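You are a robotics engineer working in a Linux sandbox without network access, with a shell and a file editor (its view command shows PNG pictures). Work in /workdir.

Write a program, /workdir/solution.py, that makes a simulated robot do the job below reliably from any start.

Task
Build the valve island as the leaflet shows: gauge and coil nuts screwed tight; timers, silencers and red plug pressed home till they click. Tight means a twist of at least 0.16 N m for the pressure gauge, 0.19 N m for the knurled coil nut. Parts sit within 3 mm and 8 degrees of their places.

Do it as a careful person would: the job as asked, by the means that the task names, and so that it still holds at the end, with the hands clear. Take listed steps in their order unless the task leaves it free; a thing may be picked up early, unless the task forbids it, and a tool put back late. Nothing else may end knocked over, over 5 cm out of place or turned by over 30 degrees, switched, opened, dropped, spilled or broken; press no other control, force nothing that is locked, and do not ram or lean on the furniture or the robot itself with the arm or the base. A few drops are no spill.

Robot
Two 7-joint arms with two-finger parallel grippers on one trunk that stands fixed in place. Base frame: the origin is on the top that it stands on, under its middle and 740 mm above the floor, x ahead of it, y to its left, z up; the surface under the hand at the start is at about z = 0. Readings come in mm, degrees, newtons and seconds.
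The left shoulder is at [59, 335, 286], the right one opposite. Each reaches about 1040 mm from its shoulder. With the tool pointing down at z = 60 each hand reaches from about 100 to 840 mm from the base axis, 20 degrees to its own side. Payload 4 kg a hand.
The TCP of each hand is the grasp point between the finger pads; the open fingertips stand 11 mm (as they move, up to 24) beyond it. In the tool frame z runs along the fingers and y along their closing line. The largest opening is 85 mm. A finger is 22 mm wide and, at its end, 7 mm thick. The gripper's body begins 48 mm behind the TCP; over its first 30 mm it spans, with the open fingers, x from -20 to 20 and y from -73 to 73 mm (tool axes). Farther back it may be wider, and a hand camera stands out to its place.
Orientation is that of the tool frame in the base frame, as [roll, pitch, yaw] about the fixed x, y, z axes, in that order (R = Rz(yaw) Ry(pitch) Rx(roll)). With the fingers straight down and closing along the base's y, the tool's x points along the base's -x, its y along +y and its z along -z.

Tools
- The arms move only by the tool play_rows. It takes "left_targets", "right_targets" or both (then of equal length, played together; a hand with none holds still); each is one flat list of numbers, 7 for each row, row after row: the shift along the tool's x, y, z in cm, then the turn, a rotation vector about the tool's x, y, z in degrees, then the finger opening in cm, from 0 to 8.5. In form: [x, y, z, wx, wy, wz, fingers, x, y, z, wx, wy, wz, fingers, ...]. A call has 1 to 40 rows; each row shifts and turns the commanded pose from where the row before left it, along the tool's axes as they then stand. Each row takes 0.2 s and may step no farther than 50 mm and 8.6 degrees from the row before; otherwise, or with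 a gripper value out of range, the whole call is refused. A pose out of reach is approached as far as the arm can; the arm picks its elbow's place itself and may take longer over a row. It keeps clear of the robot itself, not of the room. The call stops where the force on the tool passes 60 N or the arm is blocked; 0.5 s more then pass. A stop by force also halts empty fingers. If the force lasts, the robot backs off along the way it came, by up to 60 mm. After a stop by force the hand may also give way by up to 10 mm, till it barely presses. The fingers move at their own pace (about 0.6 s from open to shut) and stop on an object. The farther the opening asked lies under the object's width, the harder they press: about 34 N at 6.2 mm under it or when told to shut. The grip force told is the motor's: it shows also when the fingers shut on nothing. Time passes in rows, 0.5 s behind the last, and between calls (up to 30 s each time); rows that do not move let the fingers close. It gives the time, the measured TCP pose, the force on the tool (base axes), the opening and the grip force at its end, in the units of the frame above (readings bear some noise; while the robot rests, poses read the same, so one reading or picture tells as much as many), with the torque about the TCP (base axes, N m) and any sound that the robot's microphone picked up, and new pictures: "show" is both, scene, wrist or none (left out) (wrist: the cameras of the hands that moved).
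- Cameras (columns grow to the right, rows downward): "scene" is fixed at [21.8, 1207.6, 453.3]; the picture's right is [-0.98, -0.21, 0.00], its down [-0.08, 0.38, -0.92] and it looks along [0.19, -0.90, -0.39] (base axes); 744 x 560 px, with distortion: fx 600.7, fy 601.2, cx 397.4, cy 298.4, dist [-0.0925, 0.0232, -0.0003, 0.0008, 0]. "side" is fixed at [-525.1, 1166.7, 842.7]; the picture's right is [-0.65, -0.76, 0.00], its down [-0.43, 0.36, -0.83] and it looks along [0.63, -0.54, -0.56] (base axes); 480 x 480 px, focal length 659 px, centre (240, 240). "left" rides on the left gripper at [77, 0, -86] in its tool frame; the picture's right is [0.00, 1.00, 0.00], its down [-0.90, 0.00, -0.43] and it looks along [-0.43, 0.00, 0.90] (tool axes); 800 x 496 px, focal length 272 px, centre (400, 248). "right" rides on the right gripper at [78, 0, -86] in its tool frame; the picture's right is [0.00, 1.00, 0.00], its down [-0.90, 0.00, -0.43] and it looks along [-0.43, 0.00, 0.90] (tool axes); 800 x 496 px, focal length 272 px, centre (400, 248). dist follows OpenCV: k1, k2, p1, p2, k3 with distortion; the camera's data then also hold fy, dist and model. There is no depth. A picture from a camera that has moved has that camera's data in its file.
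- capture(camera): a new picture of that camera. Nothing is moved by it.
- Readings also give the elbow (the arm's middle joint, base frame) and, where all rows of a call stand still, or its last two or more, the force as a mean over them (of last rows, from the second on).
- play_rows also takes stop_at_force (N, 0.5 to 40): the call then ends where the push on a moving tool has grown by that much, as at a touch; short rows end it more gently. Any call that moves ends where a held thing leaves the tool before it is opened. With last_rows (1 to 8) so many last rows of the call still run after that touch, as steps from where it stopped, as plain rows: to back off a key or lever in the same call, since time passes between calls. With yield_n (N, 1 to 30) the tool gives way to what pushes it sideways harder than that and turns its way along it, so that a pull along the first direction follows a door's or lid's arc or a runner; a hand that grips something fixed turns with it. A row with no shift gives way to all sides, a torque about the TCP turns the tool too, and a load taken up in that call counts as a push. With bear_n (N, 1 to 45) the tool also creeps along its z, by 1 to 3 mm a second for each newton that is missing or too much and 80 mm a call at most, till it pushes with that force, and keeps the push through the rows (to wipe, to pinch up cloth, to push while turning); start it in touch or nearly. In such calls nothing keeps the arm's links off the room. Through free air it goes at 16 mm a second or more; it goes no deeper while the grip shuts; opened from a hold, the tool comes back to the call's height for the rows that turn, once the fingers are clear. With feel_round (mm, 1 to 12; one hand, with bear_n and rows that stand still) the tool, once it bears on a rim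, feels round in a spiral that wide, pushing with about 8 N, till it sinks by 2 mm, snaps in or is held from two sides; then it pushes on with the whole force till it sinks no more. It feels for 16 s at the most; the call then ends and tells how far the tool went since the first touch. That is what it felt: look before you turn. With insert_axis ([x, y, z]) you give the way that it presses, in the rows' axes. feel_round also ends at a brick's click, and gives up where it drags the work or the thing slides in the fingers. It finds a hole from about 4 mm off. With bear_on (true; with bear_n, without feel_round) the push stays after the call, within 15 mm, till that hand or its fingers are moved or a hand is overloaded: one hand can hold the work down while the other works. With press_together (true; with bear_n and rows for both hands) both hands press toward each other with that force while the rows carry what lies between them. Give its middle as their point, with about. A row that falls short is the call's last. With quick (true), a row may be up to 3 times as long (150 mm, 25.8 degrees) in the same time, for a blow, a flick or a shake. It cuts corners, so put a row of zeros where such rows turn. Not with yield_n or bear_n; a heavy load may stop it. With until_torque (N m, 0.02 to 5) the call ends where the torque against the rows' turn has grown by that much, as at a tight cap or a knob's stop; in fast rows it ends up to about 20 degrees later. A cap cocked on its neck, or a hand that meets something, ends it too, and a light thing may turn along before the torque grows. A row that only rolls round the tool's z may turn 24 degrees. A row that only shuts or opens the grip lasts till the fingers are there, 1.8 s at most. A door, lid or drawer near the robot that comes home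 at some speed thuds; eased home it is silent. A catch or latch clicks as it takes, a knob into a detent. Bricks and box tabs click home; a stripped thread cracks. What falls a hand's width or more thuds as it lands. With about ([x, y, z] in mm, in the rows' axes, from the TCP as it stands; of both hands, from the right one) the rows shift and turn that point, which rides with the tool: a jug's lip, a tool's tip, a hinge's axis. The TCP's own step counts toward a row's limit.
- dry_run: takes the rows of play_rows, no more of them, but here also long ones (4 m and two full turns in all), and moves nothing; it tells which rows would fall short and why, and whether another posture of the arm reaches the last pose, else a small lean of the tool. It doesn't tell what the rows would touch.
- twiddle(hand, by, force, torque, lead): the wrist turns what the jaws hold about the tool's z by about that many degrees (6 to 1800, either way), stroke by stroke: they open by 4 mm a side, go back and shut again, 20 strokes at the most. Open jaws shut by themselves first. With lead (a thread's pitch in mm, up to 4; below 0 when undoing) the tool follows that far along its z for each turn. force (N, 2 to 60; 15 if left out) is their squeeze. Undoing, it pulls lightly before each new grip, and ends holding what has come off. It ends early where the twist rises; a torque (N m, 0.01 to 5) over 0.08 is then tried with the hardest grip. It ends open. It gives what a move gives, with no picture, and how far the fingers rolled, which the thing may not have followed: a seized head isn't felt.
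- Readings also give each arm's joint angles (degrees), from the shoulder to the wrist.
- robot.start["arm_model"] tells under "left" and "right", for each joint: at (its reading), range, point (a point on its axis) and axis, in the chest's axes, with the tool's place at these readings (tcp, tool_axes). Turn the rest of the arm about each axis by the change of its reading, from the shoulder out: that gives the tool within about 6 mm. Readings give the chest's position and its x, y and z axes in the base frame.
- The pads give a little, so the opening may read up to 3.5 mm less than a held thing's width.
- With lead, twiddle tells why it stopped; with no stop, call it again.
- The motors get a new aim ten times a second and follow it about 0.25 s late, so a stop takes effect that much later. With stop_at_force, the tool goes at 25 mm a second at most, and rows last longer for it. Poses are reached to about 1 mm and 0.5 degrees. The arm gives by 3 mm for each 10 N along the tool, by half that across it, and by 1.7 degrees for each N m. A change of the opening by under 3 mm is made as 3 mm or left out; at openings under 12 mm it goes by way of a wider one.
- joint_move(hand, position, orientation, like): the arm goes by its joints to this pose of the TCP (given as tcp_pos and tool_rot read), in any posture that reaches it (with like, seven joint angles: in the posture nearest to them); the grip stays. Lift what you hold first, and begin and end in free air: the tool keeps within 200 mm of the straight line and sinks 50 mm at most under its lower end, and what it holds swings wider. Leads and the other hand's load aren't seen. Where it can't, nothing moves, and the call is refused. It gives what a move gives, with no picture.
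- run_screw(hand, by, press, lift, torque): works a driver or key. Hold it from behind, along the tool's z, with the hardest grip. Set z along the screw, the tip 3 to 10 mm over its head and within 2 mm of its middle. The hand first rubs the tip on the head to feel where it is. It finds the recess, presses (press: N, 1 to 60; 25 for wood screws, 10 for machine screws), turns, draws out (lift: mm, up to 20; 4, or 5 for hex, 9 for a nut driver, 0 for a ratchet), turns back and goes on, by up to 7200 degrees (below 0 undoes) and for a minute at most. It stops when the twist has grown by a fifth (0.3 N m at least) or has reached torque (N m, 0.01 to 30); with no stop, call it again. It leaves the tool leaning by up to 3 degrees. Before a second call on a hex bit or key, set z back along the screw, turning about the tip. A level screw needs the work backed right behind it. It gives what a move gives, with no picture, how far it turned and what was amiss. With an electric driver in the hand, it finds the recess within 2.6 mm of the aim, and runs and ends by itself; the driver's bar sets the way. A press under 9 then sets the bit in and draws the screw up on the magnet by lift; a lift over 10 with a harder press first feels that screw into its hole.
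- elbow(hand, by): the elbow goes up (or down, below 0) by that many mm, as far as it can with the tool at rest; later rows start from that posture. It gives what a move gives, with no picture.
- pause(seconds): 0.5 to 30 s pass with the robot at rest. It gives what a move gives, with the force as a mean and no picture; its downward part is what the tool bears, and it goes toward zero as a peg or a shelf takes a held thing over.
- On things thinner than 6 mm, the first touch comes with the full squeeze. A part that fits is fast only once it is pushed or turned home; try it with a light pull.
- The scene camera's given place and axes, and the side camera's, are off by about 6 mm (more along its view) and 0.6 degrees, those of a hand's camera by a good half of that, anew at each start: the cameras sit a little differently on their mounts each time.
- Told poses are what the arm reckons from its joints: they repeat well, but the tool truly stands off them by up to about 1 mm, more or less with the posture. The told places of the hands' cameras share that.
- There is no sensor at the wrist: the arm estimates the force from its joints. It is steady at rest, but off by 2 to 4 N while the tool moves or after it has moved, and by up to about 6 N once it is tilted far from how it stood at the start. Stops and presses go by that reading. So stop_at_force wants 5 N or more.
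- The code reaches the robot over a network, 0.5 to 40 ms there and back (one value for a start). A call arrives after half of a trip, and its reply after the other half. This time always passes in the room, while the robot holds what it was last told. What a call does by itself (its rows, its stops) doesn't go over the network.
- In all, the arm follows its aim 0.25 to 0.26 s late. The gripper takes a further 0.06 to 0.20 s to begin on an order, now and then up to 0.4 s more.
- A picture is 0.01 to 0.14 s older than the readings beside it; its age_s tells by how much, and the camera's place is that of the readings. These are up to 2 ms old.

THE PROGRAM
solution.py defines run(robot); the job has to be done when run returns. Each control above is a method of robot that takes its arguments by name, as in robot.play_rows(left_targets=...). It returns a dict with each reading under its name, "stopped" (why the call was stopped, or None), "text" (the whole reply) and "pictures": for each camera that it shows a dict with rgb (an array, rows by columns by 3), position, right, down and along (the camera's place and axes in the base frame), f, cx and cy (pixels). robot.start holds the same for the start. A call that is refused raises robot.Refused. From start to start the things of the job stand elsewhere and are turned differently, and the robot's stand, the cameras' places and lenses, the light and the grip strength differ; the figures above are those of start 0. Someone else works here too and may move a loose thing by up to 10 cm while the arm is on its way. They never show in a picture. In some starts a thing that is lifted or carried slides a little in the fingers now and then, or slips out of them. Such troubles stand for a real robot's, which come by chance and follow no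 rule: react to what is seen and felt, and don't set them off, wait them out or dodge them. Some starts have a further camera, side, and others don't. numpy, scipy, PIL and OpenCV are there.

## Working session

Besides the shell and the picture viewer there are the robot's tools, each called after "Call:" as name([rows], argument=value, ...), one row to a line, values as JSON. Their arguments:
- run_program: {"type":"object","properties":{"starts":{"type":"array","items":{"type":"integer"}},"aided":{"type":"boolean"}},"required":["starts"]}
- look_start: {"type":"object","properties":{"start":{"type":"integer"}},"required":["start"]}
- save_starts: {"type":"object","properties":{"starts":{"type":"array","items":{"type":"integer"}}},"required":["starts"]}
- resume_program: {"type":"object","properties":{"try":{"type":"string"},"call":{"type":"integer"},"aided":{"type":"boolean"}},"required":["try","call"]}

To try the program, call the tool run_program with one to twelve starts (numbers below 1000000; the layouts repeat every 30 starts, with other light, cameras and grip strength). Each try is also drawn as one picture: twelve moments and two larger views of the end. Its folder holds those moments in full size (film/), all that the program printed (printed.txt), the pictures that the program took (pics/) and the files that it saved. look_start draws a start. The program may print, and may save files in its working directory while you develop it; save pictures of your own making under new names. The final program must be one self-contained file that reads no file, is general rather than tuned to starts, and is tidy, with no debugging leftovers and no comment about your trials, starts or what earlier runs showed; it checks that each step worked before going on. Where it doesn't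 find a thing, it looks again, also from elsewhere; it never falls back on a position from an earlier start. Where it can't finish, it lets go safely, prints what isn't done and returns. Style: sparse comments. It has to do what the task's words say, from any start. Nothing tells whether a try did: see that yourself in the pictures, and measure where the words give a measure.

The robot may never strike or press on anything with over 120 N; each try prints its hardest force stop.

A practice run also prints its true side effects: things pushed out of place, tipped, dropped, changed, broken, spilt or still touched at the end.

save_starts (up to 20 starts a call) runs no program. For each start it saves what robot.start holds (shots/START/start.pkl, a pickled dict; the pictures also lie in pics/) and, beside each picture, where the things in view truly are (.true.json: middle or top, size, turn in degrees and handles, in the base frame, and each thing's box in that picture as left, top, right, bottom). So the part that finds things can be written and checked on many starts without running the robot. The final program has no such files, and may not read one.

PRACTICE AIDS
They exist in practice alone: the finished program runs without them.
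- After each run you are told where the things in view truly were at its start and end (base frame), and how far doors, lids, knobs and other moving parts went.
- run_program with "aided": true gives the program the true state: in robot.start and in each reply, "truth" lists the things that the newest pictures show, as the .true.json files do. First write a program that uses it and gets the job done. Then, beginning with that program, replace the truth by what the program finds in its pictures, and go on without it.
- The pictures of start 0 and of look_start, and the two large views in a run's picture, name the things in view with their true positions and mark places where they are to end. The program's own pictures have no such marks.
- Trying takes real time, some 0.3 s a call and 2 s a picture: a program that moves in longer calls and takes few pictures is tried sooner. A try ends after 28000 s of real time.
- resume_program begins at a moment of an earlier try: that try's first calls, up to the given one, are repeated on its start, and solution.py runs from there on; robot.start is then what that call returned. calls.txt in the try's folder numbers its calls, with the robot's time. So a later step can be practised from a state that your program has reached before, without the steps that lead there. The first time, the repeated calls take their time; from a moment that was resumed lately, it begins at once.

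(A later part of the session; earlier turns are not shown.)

```bash
cd /workdir && cat src/70_job.py
```

```text
# ---------------------------------------------------------------- what is known of the bench

class Station:
    """The manifold, what stands round it, the parts that have been found, and the pictures that are still true."""

    def __init__(self):
        self.base, self.fitted, self.loose, self.views = None, [], [], []
        self.pending = None  # A part that stands on its seat but isn't fast yet.

    @property
    def things(self):
        placed = (MANIFOLD, RACK, LEAFLETS, SURROUNDINGS) if self.base is not None else ()
        return [Thing(TRUNK, frame())] + [Thing(body, self.base) for body in placed] + self.fitted + self.loose

    @property
    def relief(self):
        """What a travelling hand has to clear."""
        part = self.pending
        return Relief(self.things + ([Thing(part.body, shifted(part.pose, part.kind.entry * Z))] if part else []))

    def hiders(self, but=None):
        return [thing for thing in self.things if thing.body not in (LEAFLETS, SURROUNDINGS) and thing is not but]

    def free_seats(self, kind):
        seats = self.base @ kind.seats
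        return np.array([seat for seat in seats if all(part.kind is not kind or apart(part.pose, seat)[0] > 10 for part in self.fitted)])

    def coming(self, kind, own=False):
        """What will be fitted before the parts of a kind, and perhaps those too."""
        return [Thing(other.body, seat) for other in ORDER[:ORDER.index(kind) + own] for seat in self.free_seats(other)]

    def at_hand(self, kind):
        return [part for part in self.loose if part.kind is kind]

    def missing(self, kind):
        return len(kind.seats) - sum(part.kind is kind for part in self.fitted + self.loose)

    def cells(self, step):
        """A grid of points on the bench, the manifold and the rack, and which of them a part can be taken from."""
        xs, ys = (np.arange(*limits, step) for limits in BENCH)
        points = lifted(grid(xs, ys), 0)
        ours = np.all([body.distance(points + 8 * Z) > 0 for body in (LEAFLETS, SURROUNDINGS)], 0)
        for body in (MANIFOLD, RACK):
            points[body.distance(points + 10 * Z) < 0, 2] = body.bulk[0, 6]
        return apply(self.base, points).reshape(len(xs), len(ys), 3), ours.reshape(len(xs), len(ys))

    def bench_colour(self, views):
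        cells, ours = self.cells(20)
        points = cells[ours]
        return np.median(np.vstack([view.image[view.pixels(points[view.sees(points + Z, self.hiders())])] for view in views]), 0)

    def has_room(self, part):
        return all(thing.body.distance(apply(inv(thing.pose), part.middle[None]))[0] > 2 for thing in self.hiders())

    def detect(self, least, spare):
        """Adds those missing parts that the pictures show with some least score; gives the best doubtful find of each kind."""
        cells, ours = self.cells(3)
        points, doubtful = cells.reshape(-1, 3) + 10 * Z, {}
        visible = np.array([view.sees(points, self.hiders()) & ours.ravel() for view in self.views])
        for kind in filter(self.missing, ORDER):
            masks = visible.reshape(-1, *cells.shape[:2])
            for part, score in find_parts(kind, self.missing(kind) + spare, self.views, self.hiders(), cells, masks):
                if score < HINT or not self.missing(kind) or not self.has_room(part):
                    continue
                if score < least:
                    doubtful.setdefault(kind, part)
                    break
                note("found", kind.name, part.middle, part.pose, score)
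                self.loose.append(part)
                near = length(points - part.middle) < 150
                visible[:, near] &= ~np.array([part.hides(points[near], view.eye, 2) for view in self.views])
        return list(doubtful.values())

    def base_in(self, view, held=()):
        """The manifold's pose as one picture has it, which takes up the arm's own small errors."""
        things = [thing for thing in self.hiders() if thing.body is not MANIFOLD] + list(held)
        base, share = fit(MANIFOLD, self.base, [view], things, (0.6, 0.6, 0.3, 0.02, 0.02, 0.1))
        note("local base", base[:3, 3] - self.base[:3, 3], share)
        return base if share > 0.15 else self.base


# ---------------------------------------------------------------- the job

class Job:
    def __init__(self, robot):
        self.robot, self.station = robot, Station()
        self.arms = [Arm(robot, side) for side in ("left", "right")]
        self.arm, self.last_place, self.baulked = None, None, False
        self.chance, self.troubles = np.random.default_rng(0), (Setback, robot.Refused, ValueError, IndexError)

    def travel(self, goal):
        self.arm.travel(goal, self.station.relief)

    def park(self, arm):
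        goal = arm.above(80 if arm.side == "left" else -30, 340, 400)
        if apart(arm.aim, goal)[0] > 20:
            arm.travel(goal, self.station.relief)

    def use(self, arm):
        if arm is not self.arm:
            self.park(next(other for other in self.arms if other is not arm))
            self.arm = arm
        if self.station.base is not None and not arm.camera.calibrated:
            self.calibrate()

    # ------------------------------------------------------------ looking

    def find_station(self):
        station = self.station
        bases = [find_manifold(View(arm.camera, arm.pose, 85, self.robot.start["pictures"][arm.side]["rgb"])) for arm in self.arms]
        station.base = next((base for base in bases if base is not None), None)
        for number, bearing, reach in ((0, 15, 280), (0, 50, 360), (0, -15, 360), (1, 62, 620), (0, 75, 440), (1, 30, 420)):
            if station.base is None:
                self.use(self.arms[number])
                self.travel(self.arm.above(bearing, reach, 380))
                station.base = find_manifold(self.arm.look())
        if station.base is None:
            raise Setback("the manifold is nowhere to be seen")
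        main, other = sorted(self.arms, key=lambda arm: abs(length((arm.shoulder - station.base[:3, 3])[:2]) - 450))
        main.toll, other.toll = 0, 8
        self.use(main)
        return True

    def viewpoints(self, targets, distances):
        """Poses from which the hand's camera looks at some points: steeply, or else from the side."""
        arm, relief = self.arm, self.station.relief
        for tilts, farther in (((-15, 0, 20), 0), ((-30, 0, 35, 50), 40), ((-45, -30, 45, 60), 120)):
            poses = []
            for target, distance, turn, tilt in product(targets, distances, range(0, 360, 30), tilts):
                R = rot(Z, turn) @ rot(Y, tilt) @ DOWN
                poses.append(frame(R, target - R @ ((distance + farther) * unit(Z - 0.2 * X) + arm.camera.mount[:3, 3])))
            poses = np.array(poses)
            poses = poses[(arm.strain(poses) < 3) & (off_columns(poses) > 25) & relief.clear(shifted(poses, -10 * Z), arm.cloud)]
            if len(poses) >= 4:
                return poses
        raise Setback(f"the {arm.side} hand finds no place to look from")

    def look_from(self, poses):
        views, poses = [], list(poses)
        while poses:
            with suppress(Setback):
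                self.travel(poses.pop(self.arm.way_to(np.array(poses)).argmin()))
                views.append(self.arm.look())
        return views

    def look_at(self, thing):
        """A picture from where most of a thing shows; none if the hand doesn't get there."""
        points, things = apply(thing.pose, thing.body.cloud), self.station.hiders()
        poses = self.viewpoints([points.mean(0)], (170, 230))
        seen = [View(self.arm.camera, pose, self.arm.opening).sees(points, things).mean() for pose in poses]
        return self.look_from(poses[np.argsort(0.01 * self.arm.way_to(poses) - seen)[:1]])

    def calibrate(self):
        """Looks at the manifold from all round, to learn where it is and how the camera sits."""
        station, camera = self.station, self.arm.camera
        first = not any(arm.camera.calibrated for arm in self.arms)
        views = []
        for distances, count in (((280,), 4), ((170, 190), 3)):
            poses = self.viewpoints([apply(station.base, TOP * Z)], distances)
            views += self.look_from(poses[spread_out(np.hstack([(poses @ camera.mount)[:, :3, 3], 100 * poses[:, :3, 0]]), count)])
        if len(views) < 4:
            raise Setback(f"the {self.arm.side} hand can't get to look at the manifold")
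        camera.white = station.bench_colour(views)
        things = [thing for thing in station.hiders() if thing.body is not MANIFOLD]
        slack = (10, 10, 0.3, 0.05, 0.05, 2) if first else (1, 1, 0.3, 0.02, 0.02, 0.1)
        fits = [calibrate(camera, views, station.base, things, slack, guess) for guess in grid((-3, 3), (-3, 3), (-10, 0, 10))]
        note("  guesses", np.array([f[2] for f in fits]))
        camera.mount, base, share = max(fits, key=lambda f: f[2])
        note("calibrated", base, np.degrees(base[1, 0]), (inv(camera.told) @ camera.mount)[:3, 3], rotvec((inv(camera.told) @ camera.mount)[:3, :3]), share, camera.white)
        if share < 0.35:
            camera.mount = camera.told
            raise Setback("the pictures of the manifold don't agree")
        camera.calibrated = True
        station.base = base if first else station.base
        station.views += views

    def survey(self, count, near):
        """Looks where the bench has been seen least, and most of all near a point if one is given."""
        station, arm = self.station, self.arm
        cells, ours = station.cells(25)
        points, things = cells[ours] + 8 * Z, station.hiders()

        def sharpness(view):
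            return view.sees(points, things) * ramp(length(points - view.eye), 550, 180)

        need = np.exp(-2.0 * sum(map(sharpness, station.views), np.zeros(len(points))))
        targets = apply(station.base, grid((-200, -20, 160), (-200, 0, 190), [0]))
        if near is not None:
            need *= 1 + 30 * ramp(length((points - near)[:, :2]), 190, 90)
            targets = np.vstack([targets, near * [1, 1, 0]])
        poses = self.viewpoints(targets + self.chance.uniform(-45, 45, targets.shape) * [1, 1, 0], (230, 310))
        gains = np.array([sharpness(View(arm.camera, pose, arm.opening)) for pose in poses])
        chosen = []
        for _ in range(count):
            chosen.append((gains @ need / (1 + 0.02 * arm.way_to(poses))).argmax())
            need *= np.exp(-2.0 * gains[chosen[-1]])
        station.views = station.views[-8:] + self.look_from(poses[chosen])

    def inspect(self, part):
        """Looks closely at a doubtful find, and takes it for true if it then shows well."""
        station = self.station
        for view in self.look_at(part):
            pose, score = refit(part, view, station.hiders())
            note("inspect", part.kind.name, part.middle, apply(pose, part.body.middle), score)
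            part.pose = settled(part.body, pose)
            station.views.append(view)
            if score > FAIR and station.has_room(part):
                station.loose.append(part)

    def search(self, kinds):
        """Looks for the missing parts, first where the hand last worked, until all are found or enough has been tried."""
        station = self.station
        for attempt, (least, spare) in enumerate(((FAIR, 3), (FAIR, 9), (FAIR, 14), (FAINT, 9))):
            if any(map(station.missing, kinds)):
                self.survey(3, self.last_place if attempt < 2 else None)
                for part in station.detect(least, spare):
                    if attempt > 1 and part.kind in kinds:
                        with suppress(Setback):
                            self.inspect(part)

    def forget(self, part, why):
        self.station.loose.remove(part)
        raise Setback(f"the {part.kind.name} {why}")

    def confirm(self, part):
        """Measures a loose part again from close by, and which side it rests on."""
        view, kind, things = self.arm.look(), part.kind, self.station.hiders(but=part)
        pose, score = refit(part, view, things)
        note("confirm", kind.name, apply(pose, kind.body.middle) - part.middle, apart(pose, part.pose)[1], score)
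        if score > FAINT:
            part.pose = min(settled(kind.body, pose) @ kind.twins, key=lambda twin: apart(twin, part.pose)[1])
        elif view.sees(apply(part.pose, kind.body.cloud), things).mean() > 0.35:  # Or else too little of it would show.
            self.station.views = [view]
            self.forget(part, "isn't where it was seen")

    def measure_grasp(self, view, things=()):
        """Corrects where the held part sits: about as gripped, slid along the fingers, or swung. Tells whether by much."""
        arm = self.arm
        kind, tool, expected = arm.part.kind, view.tool[:3, :3], view.tool @ inv(arm.grasp)
        was_up = expected[:3, :3] @ arm.part.pose[2, :3]
        level = unit(np.cross(tool[:, 1], was_up))
        axes = np.column_stack([level, tool[:, 1], np.cross(level, tool[:, 1])])
        middle, fits, options = apply(expected, kind.body.middle), [], {"loose": False, "doubt": 200}
        for x in (0, -2.5, 2.5):
            pose, score = judged(kind, shifted(expected, x * level), [view], things, (1, 0.2, 0.4, 0.3, 1, 0.3), axes=axes, **options)
            fits.append((pose, score / (1 + 0.2 * length(apply(pose, kind.body.middle) - middle))))
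        for z in (-3.5, 3.5):
            pose, score = judged(kind, shifted(expected, z * tool[:, 2]), [view], things, (0.6, 0.2, 1, 0.3, 1, 0.3), axes=tool, **options)
            fits.append((pose, score / 1.45))
        poses = turned(expected, tool[:, 1], np.arange(-40, 41, 10), apply(view.tool, 15 * Z))
        shifts = grid(np.arange(-10, 11, 2), [0], np.arange(-10, 11, 2)) @ tool.T
        pose, score = best_pose(kind, poses, shifts, [view], things, (3, 0.2, 3, 0.3, 6, 0.3), axes=tool, **options)
        fits.append((pose, score / 1.75))
        pose, _ = max(fits, key=lambda f: f[1])
        note("in hand", (apply(pose, kind.body.middle) - middle) @ tool, rotvec(pose[:3, :3] @ expected[:3, :3].T) @ tool, 100 * np.array([f[1] for f in fits]), "SLID" * int(np.argmax([f[1] for f in fits]) > 2))
        arm.grasp = inv(pose) @ view.tool
        return max(np.divide(apart(pose, expected), (6, 6))) > 1

    def height_over(self, kind, seat):
        """How far a part stands above its seat, or None if it isn't there from here or from elsewhere."""
        station, views = self.station, [self.arm.look()]
        for again in (True, False):
            local = station.base_in(views[-1], [Thing(kind.body, seat)]) @ inv(station.base) @ seat
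            fits = [judged(kind, shifted(local, z * Z), views[-1:], station.hiders(), (0.3, 0.3, 3, 0.5, 0.5, 1), loose=False)
                    for z in np.arange(0, min(kind.entry, 14) + 1, 2.5)]
            pose, score = max(fits, key=lambda f: f[1])
            note("height", kind.name, (pose - local)[:3, 3], apart(pose, local)[1], score)
< truncated lines 270-292 >
...lief = Relief([thing for thing in station.things if thing is not part])
            if max(np.divide(apart(tool, grip.tool), (12, 12))) < 1 and effort(arm, tool[None], grip.width, relief, grip.play)[0] < NEVER:
                break
        else:
            self.forget(part, "doesn't look the same twice")
        if grip.push is not None:
            arm.set_fingers(0)
        arm.go(shifted(tool, 42 * Z))
        for height in (14, 5, 0):
            if arm.steer(tool[:3, 3] + height * Z, 5, stop_at_force=9):
                break
        station.views = []
        if arm.pose[2, 3] > tool[2, 3] + 2.5:
            arm.failed_poses.append(tool)
            self.forget(part, "can't be reached: the fingers met something")
        if grip.push is not None:
            arm.shift(grip.push, 3, stop_at_force=12)
            self.forget(part, "was hemmed in, and has been pushed aside")
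        arm.set_fingers(0)
        if not -4.5 < arm.reading("grip_width") - grip.width < 3:
            arm.set_fingers(grip.width + grip.play)
            self.forget(part, "isn't between the fingers")
        station.loose.remove(part)
        arm.part, arm.width = part, grip.width
        arm.grasp = grasp @ frame(p=(inv(tool) @ arm.pose)[:3, 3] * [1, 0, 1])
        return grip.fitting

    def carry(self, to_seat):
        """Brings the held part over a seat or a free spot; gives the pose it is to get there, and whether that is a seat."""
        arm, station = self.arm, self.station
        for _ in range(3):
            goal, seated = self.planner([arm.part], station.coming(arm.part.kind)).put(arm, to_seat)
            self.travel(shifted(goal @ arm.grasp, (arm.part.kind.entry + 12 if seated else 45) * Z))
            view = arm.look()
            if not self.measure_grasp(view):
                break
            to_seat = False
        if seated:
            goal = station.base_in(view, [Thing(arm.part.body, arm.carried)]) @ inv(station.base) @ goal
        arm.go(frame((goal @ arm.grasp)[:3, :3], arm.aim[:3, 3]))
        return goal, seated

    def put_down(self, goal):
        arm, part = self.arm, self.arm.part
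        for height, step in ((25, 45), (6, 5), (-1.5, 1.5)):
            if arm.steer(goal[:3, 3] + height * Z, step, stop_at_force=6 if height < 0 else 9):
                break
        part.pose = settled(part.body, shifted(arm.carried, (goal - arm.carried)[2, 3] * Z))
        self.baulked = not self.baulked and arm.carried[2, 3] > goal[2, 3] + 8  # A second time, it is the part itself.
        if self.baulked:
            arm.failed_poses.append(arm.pose)
            raise Setback(f"something is in the way of the {part.kind.name}")
        arm.release()
        self.station.loose.append(part)
        arm.shift(HOVER * Z)

    def enter(self, seat):
        """Sets the held part's tip into what takes it, feeling round if it lands on the rim."""
        arm, kind = self.arm, self.arm.part.kind
        mouth = seat[:3, 3] + kind.entry * Z
        for height in (6, 2.5):
            arm.steer(mouth + height * Z, 3, stop_at_force=8)
        for radius in (0, 0, 0, 2, 3, 4):
            if radius:
                arm.feel(radius, 9)
            else:
                arm.steer(mouth - (kind.lead + 3) * Z, 1.2 if kind.lead < 10 else 2.5, stop_at_force=6)
            note("enter", (arm.carried[:3, 3] - mouth), "felt" * bool(radius))
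            if radius and kind.clicks and self.measure_grasp(arm.look(), self.station.hiders()):
                break
            if mouth[2] - arm.carried[2, 3] > kind.lead:
                return
        arm.steer(mouth + 12 * Z)
        raise Setback(f"the {kind.name} doesn't find its way in")

    def push(self, depth, force):
        """Pushes straight down by a depth, and on up to a force; then eases off."""
        arm = self.arm
        if not arm.go(shifted(arm.pose, -(depth + GIVE * force) * Z), 1.3, stop_at_force=force):
            arm.go(arm.pose)

    def press_home(self, kind, seat, height):
        """Presses on a part's top with the shut fingers of the hand that gets there best."""
        tools, relief = touches(seat[:3, 3] + kind.body.extent(Z) * Z), Relief(self.station.things)
        costs = {arm: effort(arm, shifted(tools, 2 * Z), 0, relief, 0) + 0.4 * arm.way_to(tools) for arm in self.arms}
        arm = min(self.arms, key=lambda arm: costs[arm].min() + 25 * (arm is not self.arm))
        if costs[arm].min() >= NEVER:
            raise Setback(f"there is no room to press the {kind.name}")
        self.use(arm)
        tool, arm.opening, arm.clicked = tools[costs[arm].argmin()], 0, False
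        self.travel(shifted(tool, (height + 25) * Z))
        for above in (10, 4):
            arm.steer(tool[:3, 3] + (height + above) * Z, 4, stop_at_force=9)
        self.push(height + 5, 36)
        arm.shift(HOVER * Z)

    def strokes(self, arm, tools, width, centre):
        """The best of some poses to begin a clockwise stroke from, and how far it may go."""
        turns = np.arange(0, 301, 15)
        poses = turned(tools[:, None], Z, -turns, centre)
        cost, rolls = effort(arm, poses, width, Relief(self.station.things)), arm.joints(poses)[..., 5]
        room = np.cumprod((cost < min(cost.min() + 14, NEVER)) & (abs(np.diff(rolls, prepend=rolls[:, :1])) < 45), 1)
        merit = room.sum(1) / (1 + lean(tools) / 15) - (cost * room).sum(1) / np.maximum(room.sum(1), 1) / 4
        return tools[merit.argmax()], turns[max(room[merit.argmax()].sum() - 1, 0)]

    def twist(self, degrees, step, pitch, centre, **options):
        """Shuts the fingers and turns them clockwise; gives how far, and whether that was stopped."""
        arm, self.arm.opening = self.arm, 0
        angles = np.linspace(0, degrees, int(np.ceil(degrees / step)) + 1)
        poses = shifted(turned(arm.aim, Z, -angles, centre), np.outer(-angles / 360 * pitch, Z))
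        stopped = arm.play(poses, quick=bool(step > 8.5), **options)
        return angles[apart(poses, arm.pose)[1].argmin()], bool(stopped)

    def screw_home(self, kind, seat, left):
        """Screws a part down till it stops the hand again and again, or the fingers slip round it.

        Tells whether it stopped where its thread should end.
        """
        pitch, centre, width = kind.thread[0], seat[:3, 3], kind.widths[0]
        tools = (shifted(seat, Z) @ kind.twins[:, None] @ kind.grasps[kind.fitting & (kind.grasps[:, 2, 2] < -0.85)]).reshape(-1, 4, 4)
        plans = {arm: self.strokes(arm, tools, width, centre) for arm in self.arms}
        arm = max(self.arms, key=lambda arm: min(plans[arm][1], 90) + (arm is self.arm))
        start, room = plans[arm]
        if room < 45:
            raise Setback(f"there is no room to turn the {kind.name}")
        self.use(arm)
        arc, stops, misses, arm.opening = turned(start, Z, -np.arange(0, room + 1, 5), centre), 0, 0, width + 10
        if arm.aim[2, 3] > start[2, 3] + 15 or apart(arm.aim, arc)[1].min() > 6:
            self.travel(shifted(start, 35 * Z))
            arm.go(start, 5, stop_at_force=12)

        def stroke(degrees, step, **options):
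            arm.play([arm.aim, *arc[:apart(arc, arm.aim)[1].argmin() + 1][::4][::-1]], quick=True)
            if apart(arm.pose, start)[0] > 1.5:
                arm.aim = arm.pose
                arm.go(start)
            turned_by, stopped = self.twist(min(degrees, room), step, pitch, centre, **options)
            held, arm.opening = abs(arm.reading("grip_width") - width) < 4, width + 10
            note("stroke", turned_by, stopped, left - turned_by, arm.reading("wrist_torque"), arm.reading("finger_force"), "MISS" * (not held), "LAST" * (not options))
            if not held:
                arm.set_fingers(width + 10)
            return turned_by * held, stopped and held, held

        while stops < (3 if left < 300 else 6) and left > -600 and misses < 2:
            fast = not stops and (kind is NUT or left > room + 250)
            turned_by, stopped, held = stroke(120 if stops else room, 24 if fast else 7.5, until_torque=TIGHT)
            left, stops, misses = left - turned_by, (stops * (turned_by < 45) + 1) * stopped, (misses + 1) * (not held)
        # The hand turns back a little after a stop by torque, so the last turn has none: the fingers slip instead.
        slipped = 0
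        while slipped < 100 and misses < 2:
            turned_by, _, held = stroke(150, 7.5)
            slipped, misses = slipped + max(turned_by, 15) * held, (misses + 1) * (not held)
        arm.set_fingers(width + 10)
        if misses:
            self.station.pending = None
            raise Setback(f"the {kind.name} didn't stay on its seat")
        return stops == 3

    def mount(self, seat):
        """Sets the held part on its seat and lets go; gives the degrees that it still has to be turned."""
        arm, kind = self.arm, self.arm.part.kind
        self.enter(seat)
        arm.clicked, left = False, kind.thread and kind.thread[1]
        if kind.thread:
            room = min(self.strokes(arm, arm.aim[None], arm.width, seat[:3, 3])[1], 300 / (1 + lean(arm.aim) / 20))
            left -= self.twist(room, 8, kind.thread[0], seat[:3, 3], until_torque=TIGHT)[0]
        elif kind.short:
            arm.steer(seat[:3, 3] + kind.short * Z, 1.3, stop_at_force=8)
        elif kind.clicks:
            self.push(arm.carried[2, 3] - seat[2, 3], 28)
            if not arm.clicked and arm.carried[2, 3] > seat[2, 3] + 4:
                arm.feel(3, 25)
            if not arm.clicked and arm.carried[2, 3] > seat[2, 3] + kind.entry - 2.5:
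                arm.shift(15 * Z)
                raise Setback(f"the {kind.name} doesn't go in")
        note("let go at", arm.carried[2, 3] - seat[2, 3], arm.clicked)
        arm.release()
        return left

    def fasten(self, kind, seat, left):
        """Screws or presses home a part that stands on its seat; where no stop or click tells of that, it looks."""
        station = self.station
        station.pending = part = Thing(kind.body, seat, kind)
        for attempt in range(4):
            home = self.screw_home(kind, seat, left) if kind.thread else self.arm.clicked or not kind.clicks
            if self.arm.aim[2, 3] < seat[2, 3] + kind.body.extent(Z) + 35:
                self.arm.shift(HOVER * Z)
            height = 0 if home else self.height_over(kind, seat)
            if height is None:
                station.pending = None
                raise Setback(f"the {kind.name} didn't stay on its seat")
            if home or height < 2 and (kind.thread or attempt > 1):
                station.fitted.append(part)
                station.pending, self.arm.failed_poses = None, []
                return
            if kind.thread:
                left = height / kind.thread[0] * 360
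            else:
                self.press_home(kind, seat, height)
        raise Setback(f"the {kind.name} doesn't go home")

    def handle(self, parts, to_seat):
        """Takes one of some parts, and fits it or puts it down again."""
        try:
            goal, seated = self.carry(self.fetch(parts) and to_seat)
            if seated:
                self.fasten(parts[0].kind, goal, self.mount(goal))
            else:
                self.put_down(goal)
        finally:
            self.last_place = self.arm.pose[:3, 3]

    def advance(self, kind):
        """Brings a part of a kind to its seat, or a step nearer; tells whether all of the kind are fitted."""
        station = self.station
        if station.pending is None:
            self.search([kind])
        if station.pending is None and station.at_hand(kind):
            strays = [part for part in station.at_hand(kind) if part.middle[2] > TOP]
            self.handle(strays[:1] or station.at_hand(kind), to_seat=True)
        else:
            taken = (seat for seat in station.free_seats(kind) if self.height_over(kind, seat) is not None)
            seat = station.pending.pose if station.pending else next(taken, None)
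            if seat is None:
                raise Setback(f"no {kind.name} is to be seen")
            self.arm.clicked = False
            self.fasten(kind, seat, kind.thread and kind.thread[1])
        return not len(station.free_seats(kind))

    def make_way(self):
        """Moves off a part that the growing island would hem in; tells whether there is none left."""
        station = self.station
        self.search(ORDER)
        for part in station.loose:
            near = MANIFOLD.distance(apply(inv(station.base), part.middle[None]))[0] < 40
            if near and hemmed_in(part, self.arms, station.things, station.coming(part.kind, own=True)):
                self.handle([part], to_seat=False)
                return False
        if any(map(station.missing, ORDER)):
            raise Setback("not every part has been seen")
        return True

    def get_clear(self):
        """Puts down what the hand holds, and lifts it out of the work."""
        arm = self.arm
        if arm and arm.part:
            self.put_down(self.carry(False)[0])
        elif arm and arm.aim[2, 3] < 125:
            arm.shift(HOVER * Z)

    def persist(self, step, tries):
        """Repeats a step until it tells that it is done; tells whether that came about."""
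        troubles = []
        for _ in range(tries):
            note("checkpoint", self)
            try:
                if self.arm and self.arm.part:
                    self.get_clear()
                if step():
                    return True
            except self.troubles as trouble:
                note("trouble", __import__("traceback").format_exc() if not isinstance(trouble, Setback) else "")
                print(f"Trying again: {trouble}.")
                with suppress(*self.troubles):
                    self.get_clear()
                troubles.append(str(trouble))
                if troubles.count(troubles[-1]) % 3 == 0:  # Something that is believed must be wrong.
                    self.station.loose, self.station.views = [], []
        return False

    def build(self):
        if self.persist(self.find_station, 3):
            self.persist(self.make_way, 14)
            for kind in ORDER:
                if not self.persist(partial(self.advance, kind), 12 + 4 * len(kind.seats)):
                    break

    def finish(self):
        """Takes both hands clear, and says what isn't done."""
        for arm in self.arms:
            with suppress(*self.troubles):
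                if arm.part:
                    arm.shift(-arm.aim[2, 3] * Z, 5, stop_at_force=6)
                    arm.release()
                self.park(arm)
        for kind in ORDER:
            count = len(kind.seats) - sum(part.kind is kind for part in self.station.fitted)
            if count:
                print(f"Not done: {count} of {len(kind.seats)}, {kind.name}.")


def run(robot):
    job = Job(robot)
    note("begin", job)
    try:
        job.build()
    finally:
        job.finish()
```

```bash
cd /workdir && sed -n 262,296p src/70_job.py && cat src/60_plan.py
```

```text
        """How far a part stands above its seat, or None if it isn't there from here or from elsewhere."""
        station, views = self.station, [self.arm.look()]
        for again in (True, False):
            local = station.base_in(views[-1], [Thing(kind.body, seat)]) @ inv(station.base) @ seat
            fits = [judged(kind, shifted(local, z * Z), views[-1:], station.hiders(), (0.3, 0.3, 3, 0.5, 0.5, 1), loose=False)
                    for z in np.arange(0, min(kind.entry, 14) + 1, 2.5)]
            pose, score = max(fits, key=lambda f: f[1])
            note("height", kind.name, (pose - local)[:3, 3], apart(pose, local)[1], score)
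            if score > FAIR:
                return pose[2, 3] - local[2, 3]
            if again:
                views += self.look_at(Thing(kind.body, seat))

    # ------------------------------------------------------------ handling

    def planner(self, parts, more=()):
        station = self.station
        return Planner(parts, station.free_seats(parts[0].kind), station.base, self.arms, [*station.things, *more])

    def fetch(self, parts):
        """Picks up one of some parts; tells whether it is held in a way that suits its seat."""
        station = self.station
        for _ in range(3):
            grip = self.planner(parts).pick(self.arm)
            self.use(grip.arm)
            arm, part, grasp = grip.arm, grip.part, inv(grip.part.pose) @ grip.tool
            arm.opening = min(grip.width + grip.play, 85) or 35
            self.travel(shifted(grip.tool, HOVER * Z))
            self.confirm(part)
            tool = part.pose @ grasp
            relief = Relief([thing for thing in station.things if thing is not part])
            if max(np.divide(apart(tool, grip.tool), (12, 12))) < 1 and effort(arm, tool[None], grip.width, relief, grip.play)[0] < NEVER:
                break
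        else:
            self.forget(part, "doesn't look the same twice")


# ---------------------------------------------------------------- choosing grasps

Grip = namedtuple("Grip", "cost arm part tool width play fitting push", defaults=[None])
TILTS = 0, -8, 8, -15, 15, -22, 22, -30, 30, -43, 43


def effort(arm, tools, widths, relief, play=10):
    """The cost of gripping or letting go at these poses; NEVER or more where that can't be done."""
    widths = np.broadcast_to(widths, tools.shape[:-2])
    cost = arm.toll + (lean(tools) / 20) ** 2 + NEVER * ((lean(tools) > 68) | (abs(tools[..., 2, 1]) > 0.2))
    good = cost < NEVER
    cost[good] += np.maximum(arm.strain(tools[good]), arm.strain(shifted(tools[good], 90 * Z)))
    for width in np.unique(widths):
        good = (cost < NEVER) & (widths == width)
        cost[good] += np.sqrt(relief.overlaps(tools[good], hand(width + play, width).cloud)) @ (NEVER, 45, 3, 0.6)
    return cost


def pinches(part):
    """Any ways to get hold of a part by two opposite spots, if only at an end or a corner: poses, widths and costs."""
    points, found = apply(part.pose, part.body.skin(part.body.radius / 16)[0]), []
    axis = next(axis for axis in part.pose[:3, 2::-1].T if abs(axis[2]) < 0.7)
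    spots = grid(np.linspace(-1, 1, 49) * (part.body.radius + 6), np.arange(2, points[:, 2].max() - 4, part.body.radius / 5))
    turns = np.arange(0, 180, 15) if part.kind.round and abs(part.pose[2, 2]) > 0.7 else np.array([-7, 0, 7, 83, 90, 97])
    for level, tilt, roll in product(rot(Z, turns) @ unit(axis * [1, 1, 0]), TILTS, (0, -11, 11)):
        sideways = np.cross(level, Z)
        R = rot(level, tilt) @ np.column_stack([-sideways, level, -Z]) @ rot(X, roll)
        local = points @ R
        tips = (part.middle * [1, 1, 0] + np.outer(spots[:, 0], sideways) + np.outer(spots[:, 1] + 11 * abs(R[2, 0]), Z)) @ R
        depth = np.minimum(11 - abs(local[:, 0] - tips[:, :1]), tips[:, 2:] - local[:, 2])
        contacts, holds = [], []
        for side in (1, -1):
            reach = np.where(depth > -1.5, side * local[:, 1], -np.inf)
            touching = (reach > reach.max(1, keepdims=True) - 0.25) & (depth > 0)
            contacts.append(touching @ local / np.maximum(touching.sum(1, keepdims=True), 1))
            holds.append((depth * touching).max(1))
        span, hold = contacts[0] - contacts[1], np.minimum(*holds)
        skew = length(span[:, ::2]) / np.maximum(span[:, 1], 1)
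        tips[:, 1] = (contacts[0] + contacts[1])[:, 1] / 2
        for i in np.nonzero((hold > 2.5) & (skew < 0.25) & (span[:, 1] > 5) & (span[:, 1] < 75))[0]:
            width = round(span[i, 1])
            tool = frame(R, R @ (tips[i] - fingertip(width) * Z))
            cost = 40 * skew[i] + 15 * ramp(hold[i], 6.5, 2.5) + abs(roll) / 3 + length((contacts[0][i] - part.middle @ R)[::2]) / 5
            found += [(tool @ frame(rot(Z, flip)), width, cost + 15 * (width < 10)) for flip in (0, 180)]
    return [np.array(column) for column in zip(*found)]


def touches(point):
    """Poses that put the shut fingertips down on a point."""
    turns = np.array([rot(Z, turn) @ rot(Y, tilt) @ DOWN for turn, tilt in product(range(0, 360, 15), (0, -10, 10, -20, 20))])
    tips = fingertip(0) * Z - 9 * np.sign(turns[:, 2:, 0].round(2)) * X
    return frame(turns, point - np.einsum("nij,nj->ni", turns, tips))


def hemmed_in(part, arms, things, coming):
    """Whether it will be much harder to get hold of a part once some more things stand there."""
    tools, widths, cost = pinches(part)
    others = [thing for thing in things if thing is not part]
    now, later = (min((effort(arm, tools, widths, relief, 5) + cost).min() for arm in arms)
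                  for relief in (Relief(others), Relief(others + coming)))
    note("hemmed", part.kind.name, part.middle, now, later)
    return min(now, 200) + 12 < later


def spread_out(points, count):
    """The numbers of some points that lie far from each other."""
    chosen = [length(points - points.mean(0)).argmax()]
    while len(chosen) < min(count, len(points)):
        chosen.append(length(points[:, None] - points[chosen]).min(1).argmax())
    return chosen


class Planner:
    """Finds the cheapest way of a part to a free seat: by way of the bench if it has to be turned or passed on."""
    DETOUR = 40.0

    def __init__(self, parts, seats, base, arms, things):
        self.parts, self.kind, self.seats, self.base, self.arms, self.things = parts, parts[0].kind, seats, base, arms, things
        self.relief = Relief([thing for thing in things if [thing] != parts])

    def tools(self, poses, grasps):
        return poses[:, None, None] @ self.kind.twins[:, None] @ grasps

    def seating(self, arm, grasps, widths):
        """Costs by seat, twin and grasp; a thread wants room for a first turn."""
        cost = effort(arm, self.tools(shifted(self.seats, self.kind.short * Z), grasps), widths, self.relief, self.kind.play)
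        if self.kind.thread:
            cost = cost + np.mean([np.roll(cost, steps, 1) for steps in range(1, 9)], 0).clip(max=15)
        return cost

    @cached_property
    def spots(self):
        """Points of the bench that have room for the part."""
        spots = apply(self.base, grid(range(-200, 201, 25), range(-240, 141, 25), [0]))
        room = lifted(np.vstack([SIDES * r for r in np.linspace(0, self.kind.body.radius + 5, 5)]), 2)
        spots = spots[(self.relief.overlaps(frame(p=spots), room)[:, -1] == 0) & (spots[:, 0] > 140)]
        return spots[spread_out(spots, 20)]

    @cached_property
    def stops(self):
        """Poses on the free spots in which the part may be put down."""
        rests = {0, 1, *(self.kind.resting(part.pose) for part in self.parts)}
        lies = self.kind.lies(self.kind.rests[sorted(rests)], 30)
        return np.concatenate([shifted(lies, spot) for spot in self.spots])

    def stopping(self, arm, grasps, widths, drop):
        """Costs by stop, twin and grasp, with the part so far above the bench."""
        return effort(arm, self.tools(shifted(self.stops, drop * Z), grasps), widths, self.relief) + 15 * drop

    @cached_property
    def direct(self):
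        """For each arm and grasp: the cost of going straight to a seat."""
        kind = self.kind
        return {arm: self.seating(arm, kind.grasps, kind.widths).min((0, 1)) + NEVER * ~kind.fitting for arm in self.arms}

    @cached_property
    def detours(self):
        """With up to four stops: the cost from each stop on, and for each arm and grasp the whole cost."""
        there, above = ({arm: self.stopping(arm, self.kind.grasps, self.kind.widths, drop).min(1) for arm in self.arms} for drop in (0, 4))
        onward = self.direct
        for _ in range(4):
            value = self.DETOUR + np.min([(there[arm] + onward[arm]).min(1) for arm in self.arms], 0)
            onward = {arm: np.minimum(self.direct[arm], (np.minimum(there[arm], above[arm]) + value[:, None]).min(0)) for arm in self.arms}
        return value, onward

    def shove(self, part, relief):
        """The best Grip that only pushes a part elsewhere, with the side of the shut fingers."""
        foot, radius, found = part.foot + 3 * Z, part.body.radius, []
        before = Relief(self.things)
        for way in lifted(SIDES[::2], 0):
            there, push = shifted(part.pose, [30 * way]), (radius + 28) * way
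            grasps = self.tools(there, self.kind.grasps)
            then = min(400, *((effort(arm, grasps, self.kind.widths, relief) + self.detours[1][arm]).min() for arm in self.arms))
            then += np.sqrt(relief.overlaps(shifted(there, 2 * Z), part.body.cloud))[0] @ (8, 4, 2, 1)
            for aside, arm in product((0, -radius / 2, radius / 2), self.arms):
                tools = touches(foot - (radius + 16) * way + aside * np.cross(way, Z))
                cost = np.max([effort(arm, shifted(tools, share * push), 0, relief if share else before, 0) for share in (0, 0.5, 1)], 0)
                found.append(Grip(cost.min() + 4 * self.DETOUR + then, arm, part, tools[cost.argmin()], 0, 0, False, push))
        return min(found, key=lambda grip: grip.cost)

    def pick(self, busy):
        """The best Grip to begin with."""
        kind, parts, best = self.kind, self.parts, []
        reliefs = [Relief([thing for thing in self.things if thing is not part]) for part in parts]

        def consider(options, play, onward):
            for part, relief in zip(parts, reliefs):
                tools, widths, cost, fitting = options(part)
                for arm in self.arms:
                    total = effort(arm, tools, widths, relief, play) + cost + onward[arm] + 0.4 * arm.way_to(tools) + 15 * (arm is not busy)
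                    i = np.unravel_index(total.argmin(), total.shape)
                    best.append(Grip(total[i], arm, part, tools[i], widths[i[-1]], play, fitting[i[-1]]))
            return min(grip.cost for grip in best)

        def proper(part):
            return self.tools(part.pose[None], kind.grasps)[0], kind.widths, 0, kind.fitting

        def makeshift(part):
            tools, widths, cost = pinches(part)
            onward = self.detours[0][kind.resting(self.stops) == kind.resting(part.pose)].min()
            return tools, widths, cost + onward, np.zeros(len(tools), bool)

        if consider(proper, 10, self.direct) > self.DETOUR and consider(proper, 10, self.detours[1]) > 2 * self.DETOUR:
            if consider(makeshift, 5, dict.fromkeys(self.arms, 10)) > 5 * self.DETOUR:
                best += map(self.shove, parts, reliefs)
        grip = min(best, key=lambda grip: grip.cost)
        note("pick", grip.arm.side, kind.name, grip.part.middle, "cost", grip.cost, grip.tool, grip.arm.joints(grip.tool).round(), grip.push, grip.width, grip.play)
        if grip.cost >= NEVER:
            raise Setback(f"there is no way to take the {kind.name} where it lies")
        return grip

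    def put(self, arm, to_seat):
        """The pose to bring the held part to, and whether that is a seat."""
        grasp = arm.grasp[None]
        poses = self.seats
        cost = self.seating(arm, grasp, arm.width)[..., 0] + NEVER * (not to_seat)
        if cost.min() > self.DETOUR:
            poses = np.concatenate([poses, self.stops])
            there = np.min([self.stopping(arm, grasp, arm.width, drop)[..., 0] for drop in (0, 4, 12)], 0)
            cost = np.vstack([cost, there + self.detours[0][:, None].clip(max=NEVER / 2)])
        if cost.min() >= NEVER:  # Held so badly that it can only be laid down as it hangs.
            hanging = frame(rot(Z, np.arange(0, 360, 30)) @ DOWN, (arm.cloud[:, 2].max() + 2) * Z) @ inv(arm.grasp)
            poses = np.concatenate([self.seats, *[shifted(hanging, spot) for spot in self.spots]])
            cost = effort(arm, self.tools(poses, grasp), arm.width, self.relief)[..., 0]
            cost[:len(self.seats)] = cost[:, 1:] = NEVER
        tools = self.tools(poses, grasp)[:, :, 0]
        place, twin = np.unravel_index((cost + 0.4 * arm.way_to(tools)).argmin(), cost.shape)
        note("put", place < len(self.seats), poses[place], "cost", cost[place, twin], tools[place, twin], arm.joints(tools[place, twin]).round())
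        if cost[place, twin] >= NEVER:
            raise Setback(f"there is no place to put the {self.kind.name}")
        return poses[place] @ self.kind.twins[twin], place < len(self.seats)
```

```bash
cd /workdir && cat src/50_arm.py src/10_geom.py
```

```text
# ---------------------------------------------------------------- moving

LINKS = 420.8, 314.3, 309.5
LOWEST, HIGHEST, EASE = np.array([[-105, -25, 25, -115, 12, -170], [170, 115, 143.5, 115, 112, 170], [10, 10, 6, 25, 12, 25]])
NEVER = 1000.0
HOVER = 55.0
GIVE = 0.4
TIGHT = 0.35
# The robot keeps its arms' columns clear of a hand as if that were wide open: balls by tool x, y, z and radius.
HULL = np.array([[0, 55, -63, 21], [0, -55, -63, 21], [0, 38, 0, 17], [0, -38, 0, 17], [0, 0, 0, 17],
                 [-36, 0, -98, 26], [80, 0, -97, 23], [30, 0, -155, 55], [0, 0, -240, 60]])


def off_columns(poses):
    balls = HULL[:, :3] @ np.swapaxes(poses[..., :2, :3], -1, -2) + poses[..., None, :2, 3]
    return np.min([length(balls - column) - HULL[:, 3] - 50 for column in COLUMNS], (0, -1))


def stand_off(pose):
    away = min(pose[:2, 3] - COLUMNS, key=length)
    return shifted(pose, np.append(70 * unit(away), 0))


class Relief:
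    """How high things stand over the bench: as they are, and with a narrow, a fair and a wide margin round them."""
    MARGINS, CORNER, SHAPE = (0.5, 1.5, 5, 15), np.array([-400, -1000]), np.array([1400, 2200])

    def __init__(self, things):
        self.layers = np.full((4, *self.SHAPE), 10, np.int16)  # In tenths of a millimetre.
        solids = [(apply(thing.pose, corners), 18 * (thing.body is LEAFLETS)) for thing in things for corners in thing.body.corners]
        for corners, doubt in sorted(solids, key=lambda solid: solid[0][:, 2].max()):
            hull = cv2.convexHull(np.round(corners[:, :2] - self.CORNER)[:, ::-1].astype(np.int32))
            for layer, margin in zip(self.layers, self.MARGINS):
                height = 10 * (corners[:, 2].max() + margin)
                cv2.fillConvexPoly(layer, hull, height)
                cv2.polylines(layer, [hull], True, height, max(1, round(2 * (margin + doubt * (margin > 1))) - 1))

    def under(self, poses, cloud):
        """The heights of a cloud's points at some poses, and those of the layers there."""
        points = cloud @ np.swapaxes(poses[:, :3, :3], 1, 2) + poses[:, None, :3, 3]
        i, j = np.moveaxis(np.clip(points[..., :2] - self.CORNER + 0.5, 0, self.SHAPE - 1).astype(int), -1, 0)
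        return points[..., 2], self.layers[:, i, j] / np.float32(10)

    def overlaps(self, poses, cloud):
        """For each pose and margin: how many points of a cloud are too low."""
        return np.vstack([np.less(*self.under(some, cloud)).sum(-1).T for some in np.array_split(poses, 1 + len(poses) // 200)])

    def clear(self, poses, cloud, tight=False):
        """Which poses are fit for travel, even over a part that isn't known; tight ones may pass close by the trunk."""
        z, (_, narrow, _, wide) = self.under(poses, cloud)
        return (z > np.where(tight & (wide > 1000), np.maximum(narrow, 100), np.maximum(wide, 55))).all(-1)


class Arm:
    """One arm. It is planned as if its elbow stayed upright, which leaves six joints."""

    def __init__(self, robot, side):
        self.robot, self.side, self.last = robot, side, robot.start
        self.outward = 1 if side == "left" else -1
        self.shoulder = robot.start["chest position"] + 60 * X + 330 * self.outward * Y
        self.camera = Camera(robot.start["pictures"][side], self.pose)
        self.aim, self.opening = self.pose, 85.0
        self.failed_poses, self.clicked, self.toll = [], False, 0
        self.part = self.grasp = self.width = None

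    def reading(self, name):
        return self.last[f"{self.side}_{name}"]

    @property
    def pose(self):
        return frame(Rotation.from_euler("xyz", self.reading("tool_rot"), degrees=True).as_matrix(), self.reading("tcp_pos"))

    @property
    def carried(self):
        """Where the held part is."""
        return self.pose @ inv(self.grasp)

    @property
    def cloud(self):
        if self.part:
            return np.vstack([hand(self.width, self.width).cloud, apply(inv(self.grasp), self.part.body.cloud)])
        return hand(self.opening, self.opening).cloud

    def joints(self, poses):
        upper, fore, rest = LINKS
        v = poses[..., :3, 3] - rest * poses[..., :3, 2] - self.shoulder
        elbow = np.arccos(np.clip((length(v) ** 2 - upper ** 2 - fore ** 2) / (2 * upper * fore), -1, 1))
        lift = np.arctan2(length(v[..., :2]), v[..., 2]) - np.arctan2(fore * np.sin(elbow), upper + fore * np.cos(elbow))
        swing, lift, elbow = np.degrees([np.arctan2(v[..., 1], v[..., 0]), lift, elbow])
        M = np.swapaxes(rot(Z, swing) @ rot(Y, lift + elbow), -1, -2) @ poses[..., :3, :3]
        wrist = np.arctan2(M[..., 1, 2], M[..., 0, 2]), np.arccos(M[..., 2, 2].clip(-1, 1)), np.arctan2(-M[..., 2, 1], M[..., 2, 0])
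        return np.stack([swing, lift, elbow, *np.degrees(wrist)], -1)

    def tool(self, joints):
        swing, lift, elbow, twist, bend, roll = np.moveaxis(joints, -1, 0)
        upper = rot(Z, swing) @ rot(Y, lift)
        fore = upper @ rot(Y, elbow)
        R = fore @ rot(Z, twist) @ rot(Y, bend) @ rot(Z, roll + 180)
        return frame(R, self.shoulder + sum(link * axes[..., 2] for link, axes in zip(LINKS, (upper, fore, R))))

    def above(self, bearing, reach, z):
        """The easy pose at a place given from the shoulder: fingers down, camera outward."""
        return frame(rot(Z, bearing + 180) @ DOWN, self.shoulder * [1, 1, 0] + rot(Z, bearing) @ [reach, 0, z])

    def strain(self, poses):
        joints = self.joints(poses) * [self.outward, 1, 1, 1, 1, 1]
        room = np.concatenate([np.minimum(joints - LOWEST, HIGHEST - joints) / EASE, off_columns(poses)[..., None] / 15], -1)
        cost = np.sum(4 * ramp(room, 1, 0) ** 2 + NEVER * (room < 0), -1)
        for failed in self.failed_poses:
            far, turn = apart(poses, failed)
            cost = cost + 50 * (far < 100) * (turn < 25)
        return cost

    def way_to(self, poses):
        """Roughly the seconds that it takes to get there."""
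        far, _ = apart(poses, self.aim)
        return np.maximum(far / 200, abs(self.joints(poses) - self.joints(self.aim)).max(-1) / 40)

    def swing(self, A, B):
        """Poses from A to B, a row apart, with the joints turning evenly."""
        a, b, fine = self.joints(A), self.joints(B), np.linspace(0, 1, 61)
        poses = self.tool(a + np.outer(fine, b - a))
        far, turn = apart(poses[:-1], poses[1:])
        rows = np.cumsum([0, *np.maximum(far / 45, turn / 7.8)])
        return self.tool(a + np.outer(np.interp(np.linspace(0, rows[-1], int(rows[-1]) + 2), rows, fine), b - a))

    def route(self, A, B, relief, tight):
        """Up, across and down again, no higher than needed; None if there is no such way."""
        cloud, ends = self.cloud, []
        for end in (A, B):
            poses = shifted(end, np.outer([0, 20, 45, 75, 110, 160, 220], Z))
            ends.append(poses[relief.clear(poses, cloud, tight) & (self.joints(poses)[:, 2] > 15)])
        for start, stop in sorted(product(*ends), key=lambda pair: pair[0][2, 3] + pair[1][2, 3]):
            across = self.swing(start, stop)
            if relief.clear(across, cloud, tight).all() and off_columns(across).min() > min(4, *off_columns(np.array([A, B])) - 1):
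                up, down = line(A, start) + [start], [stop] + line(stop, B)
                return up * int(start[2, 3] > A[2, 3]) + list(across[1:]) + down * int(stop[2, 3] > B[2, 3])

    def path(self, goal, relief):
        """A route to a pose, if need be by way of an easy one, or of some that stand off a column."""
        bearings = np.linspace(self.joints(self.aim)[0], self.joints(goal)[0], 3)[[1, 0, 2]]
        vias = [[self.above(bearing, reach, z)] for reach, z in ((420, 200), (520, 250), (380, 380), (230, 300)) for bearing in bearings]
        first, last = ([stand_off(end)] * int(off_columns(end) < 20) for end in (self.aim, goal))
        vias += [first + via + last for via in [[]] + vias if first + last]
        for tight, via in product((False, True), [[]] + vias):
            stations = [self.aim, *via, goal]
            legs = [self.route(A, B, relief, tight) for A, B in zip(stations, stations[1:])]
            if all(legs):
                return sum(legs, [])

    def straighten(self, anyway=False):
        """Puts the arm right where its elbow has swung far out, or its wrist has bent or rolled the other way."""
        if abs(self.reading("joint angles")[2]) > 50:
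            self.last = self.robot.elbow(hand=self.side, by=400)
            note("played", self, [self.aim], {}, quiet=True)
        self.aim, real, planned = self.pose, self.reading("joint angles"), self.joints(self.pose)
        if anyway or abs(real[2]) > 75 or real[5] < 0 or abs(real[6] * self.outward - planned[5]) > 180:
            high = self.above(np.clip(planned[0], -50, 50), 330, 330)
            self.shift(max(230 - self.aim[2, 3], 0) * Z)
            self.go(frame(self.aim[:3, :3], high[:3, 3]))
            like = np.insert(self.joints(high), 2, 0) * [-self.outward, 1, 1, 1, self.outward, 1, self.outward]
            angles = Rotation.from_matrix(high[:3, :3]).as_euler("xyz", degrees=True)
            with suppress(self.robot.Refused):
                self.last = self.robot.joint_move(
                    hand=self.side, position=high[:3, 3].tolist(), orientation=angles.tolist(), like=like.tolist())
            note("played", self, [high], {}, quiet=True)
            self.aim = self.pose

    def travel(self, goal, relief):
        """Goes to a pose; where that fails, it comes back the way it went."""
        self.straighten()
        start, poses = self.aim, self.path(goal, relief)
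        if poses and not self.play(poses) and max(np.divide(apart(self.pose, goal), (8, 4))) < 1:
            return
        if poses:
            behind = [start, *poses][:np.add(*apart(np.array(poses), self.pose)).argmin() + 1]
            self.play(line(self.aim, behind[-1]) + behind[-2::-1])
        self.failed_poses.append(goal)
        if len(self.failed_poses) % 3 == 2:
            self.straighten(anyway=True)
        raise Setback(f"the {self.side} hand didn't get to its place")

    def play(self, poses, **options):
        """Leads the commanded pose through these poses; gives the reason if that was stopped."""
        for first in range(0, len(poses), 40):
            some = np.array(poses[first:first + 40])
            steps = inv(np.array([self.aim, *some[:-1]])) @ some
            rows = np.column_stack([steps[:, :3, 3] / 10, rotvec(steps[:, :3, :3]), np.full(len(some), self.opening / 10)])
            self.last = self.robot.play_rows(**{self.side + "_targets": rows.round(5).ravel().tolist()}, **options)
            self.clicked |= any(sound in self.last["text"] for sound in ("heard: snap", "heard: click"))
            astray = max(np.divide(apart(self.pose, some[-1]), (4, 2))) > 1 + 0.15 * length(self.reading("force"))
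            note("played", self, some, options, quiet=True)
            self.aim = self.pose if self.last["stopped"] or astray else some[-1]
            if self.part and self.reading("grip_width") < self.width - 7:
                name, self.part = self.part.kind.name, None
                raise Setback(f"the {name} slipped out of the fingers")
            if self.last["stopped"] or astray:
                return self.last["stopped"] or (first + 40 < len(poses) and "fell short")

    def go(self, pose, step=45.0, **options):
        return self.play(line(self.aim, pose, step), **options)

    def shift(self, by, step=45.0, **options):
        return self.go(shifted(self.aim, by), step, **options)

    def steer(self, point, step=45.0, **options):
        """Shifts the hand so that the held part's tip, or else the TCP, comes to a point."""
        self.aim = frame(self.aim[:3, :3], self.pose[:3, 3])
        return self.shift(point - (self.carried if self.part else self.pose)[:3, 3], step, **options)

    def feel(self, radius, force):
        """Presses straight down and feels round for a hole."""
        self.play([self.aim] * 3, bear_n=force, feel_round=radius, insert_axis=(-self.aim[2, :3]).round(4).tolist())
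        self.aim = shifted(self.pose, -GIVE * max(self.reading("force")[2], 0) * Z)

    def set_fingers(self, opening):
        self.opening = min(opening, 85.0)
        self.play([self.aim])

    def release(self):
        play, self.part = self.part.kind.play, None
        self.set_fingers(self.width + play - 1)

    def look(self):
        picture = self.robot.capture(camera=self.side)["pictures"][self.side]
        view = View(self.camera, self.pose, self.reading("grip_width"), picture["rgb"])
        note("looked", self, view, picture, quiet=True)
        return view
"""Builds the valve island: gauge, coils, coil nuts, timers, silencers and plug, in the leaflet's order.

Everything is found with the hand cameras by fitting simple models to the pictures. Lengths are in mm,
angles in degrees, and poses are 4 x 4 matrices.
"""
from collections import namedtuple
from contextlib import suppress
from functools import cached_property, lru_cache, partial
from itertools import product

import cv2
import numpy as np
from scipy import ndimage
from scipy.spatial.transform import Rotation

X, Y, Z = np.eye(3)
DOWN = np.diag([-1.0, 1.0, -1.0])


class Setback(Exception):
    """A step didn't work out, but another go at it may."""


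# ---------------------------------------------------------------- geometry

def rot(axis, degrees):
    vectors = np.multiply.outer(degrees, axis)
    return Rotation.from_rotvec(vectors.reshape(-1, 3), degrees=True).as_matrix().reshape(vectors.shape + (3,))


def rotvec(R):
    return Rotation.from_matrix(R).as_rotvec(degrees=True)


def length(v):
    return np.linalg.norm(v, axis=-1)


def unit(v):
    return v / np.maximum(length(v), 1e-9)[..., None]


def ramp(value, zero, one):
    return np.clip((value - zero) / (one - zero), 0, 1)


def frame(R=None, p=(0, 0, 0)):
    R = np.eye(3) if R is None else np.asarray(R, float)
    p = np.asarray(p, float)
    T = np.zeros(np.broadcast_shapes(R.shape[:-2], p.shape[:-1]) + (4, 4))
    T[..., :3, :3], T[..., :3, 3], T[..., 3, 3] = R, p, 1
    return T


def inv(T):
    Rt = np.swapaxes(T[..., :3, :3], -1, -2)
    return frame(Rt, -np.einsum("...ij,...j->...i", Rt, T[..., :3, 3]))


def apply(T, points):
    return np.asarray(points, float) @ T[:3, :3].T + T[:3, 3]


def shifted(T, d):
    return frame(T[..., :3, :3], T[..., :3, 3] + d)


def turned(T, axis, degrees, about):
    R = rot(axis, degrees)
    return frame(R, about - R @ about) @ T


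def apart(A, B):
    """Distance and angle between poses."""
    cosine = (np.sum(A[..., :3, :3] * B[..., :3, :3], (-1, -2)) - 1) / 2
    return length(A[..., :3, 3] - B[..., :3, 3]), np.degrees(np.arccos(np.clip(cosine, -1, 1)))


def lean(tools):
    """How far the fingers are from pointing straight down."""
    return np.degrees(np.arccos(np.clip(-tools[..., 2, 2], -1, 1)))


def line(A, B, step=45.0):
    """Poses from A (left out) to B along a straight line."""
    w = rotvec(A[:3, :3].T @ B[:3, :3])
    d = B[:3, 3] - A[:3, 3]
    n = int(max(1, np.ceil(length(d) / step), np.ceil(length(w) / 8)))
    s = np.arange(1, n + 1) / n
    return list(frame(A[:3, :3] @ rot(w, s), A[:3, 3] + np.outer(s, d)))


def grid(*axes):
    return np.array(list(product(*axes)), float)
```

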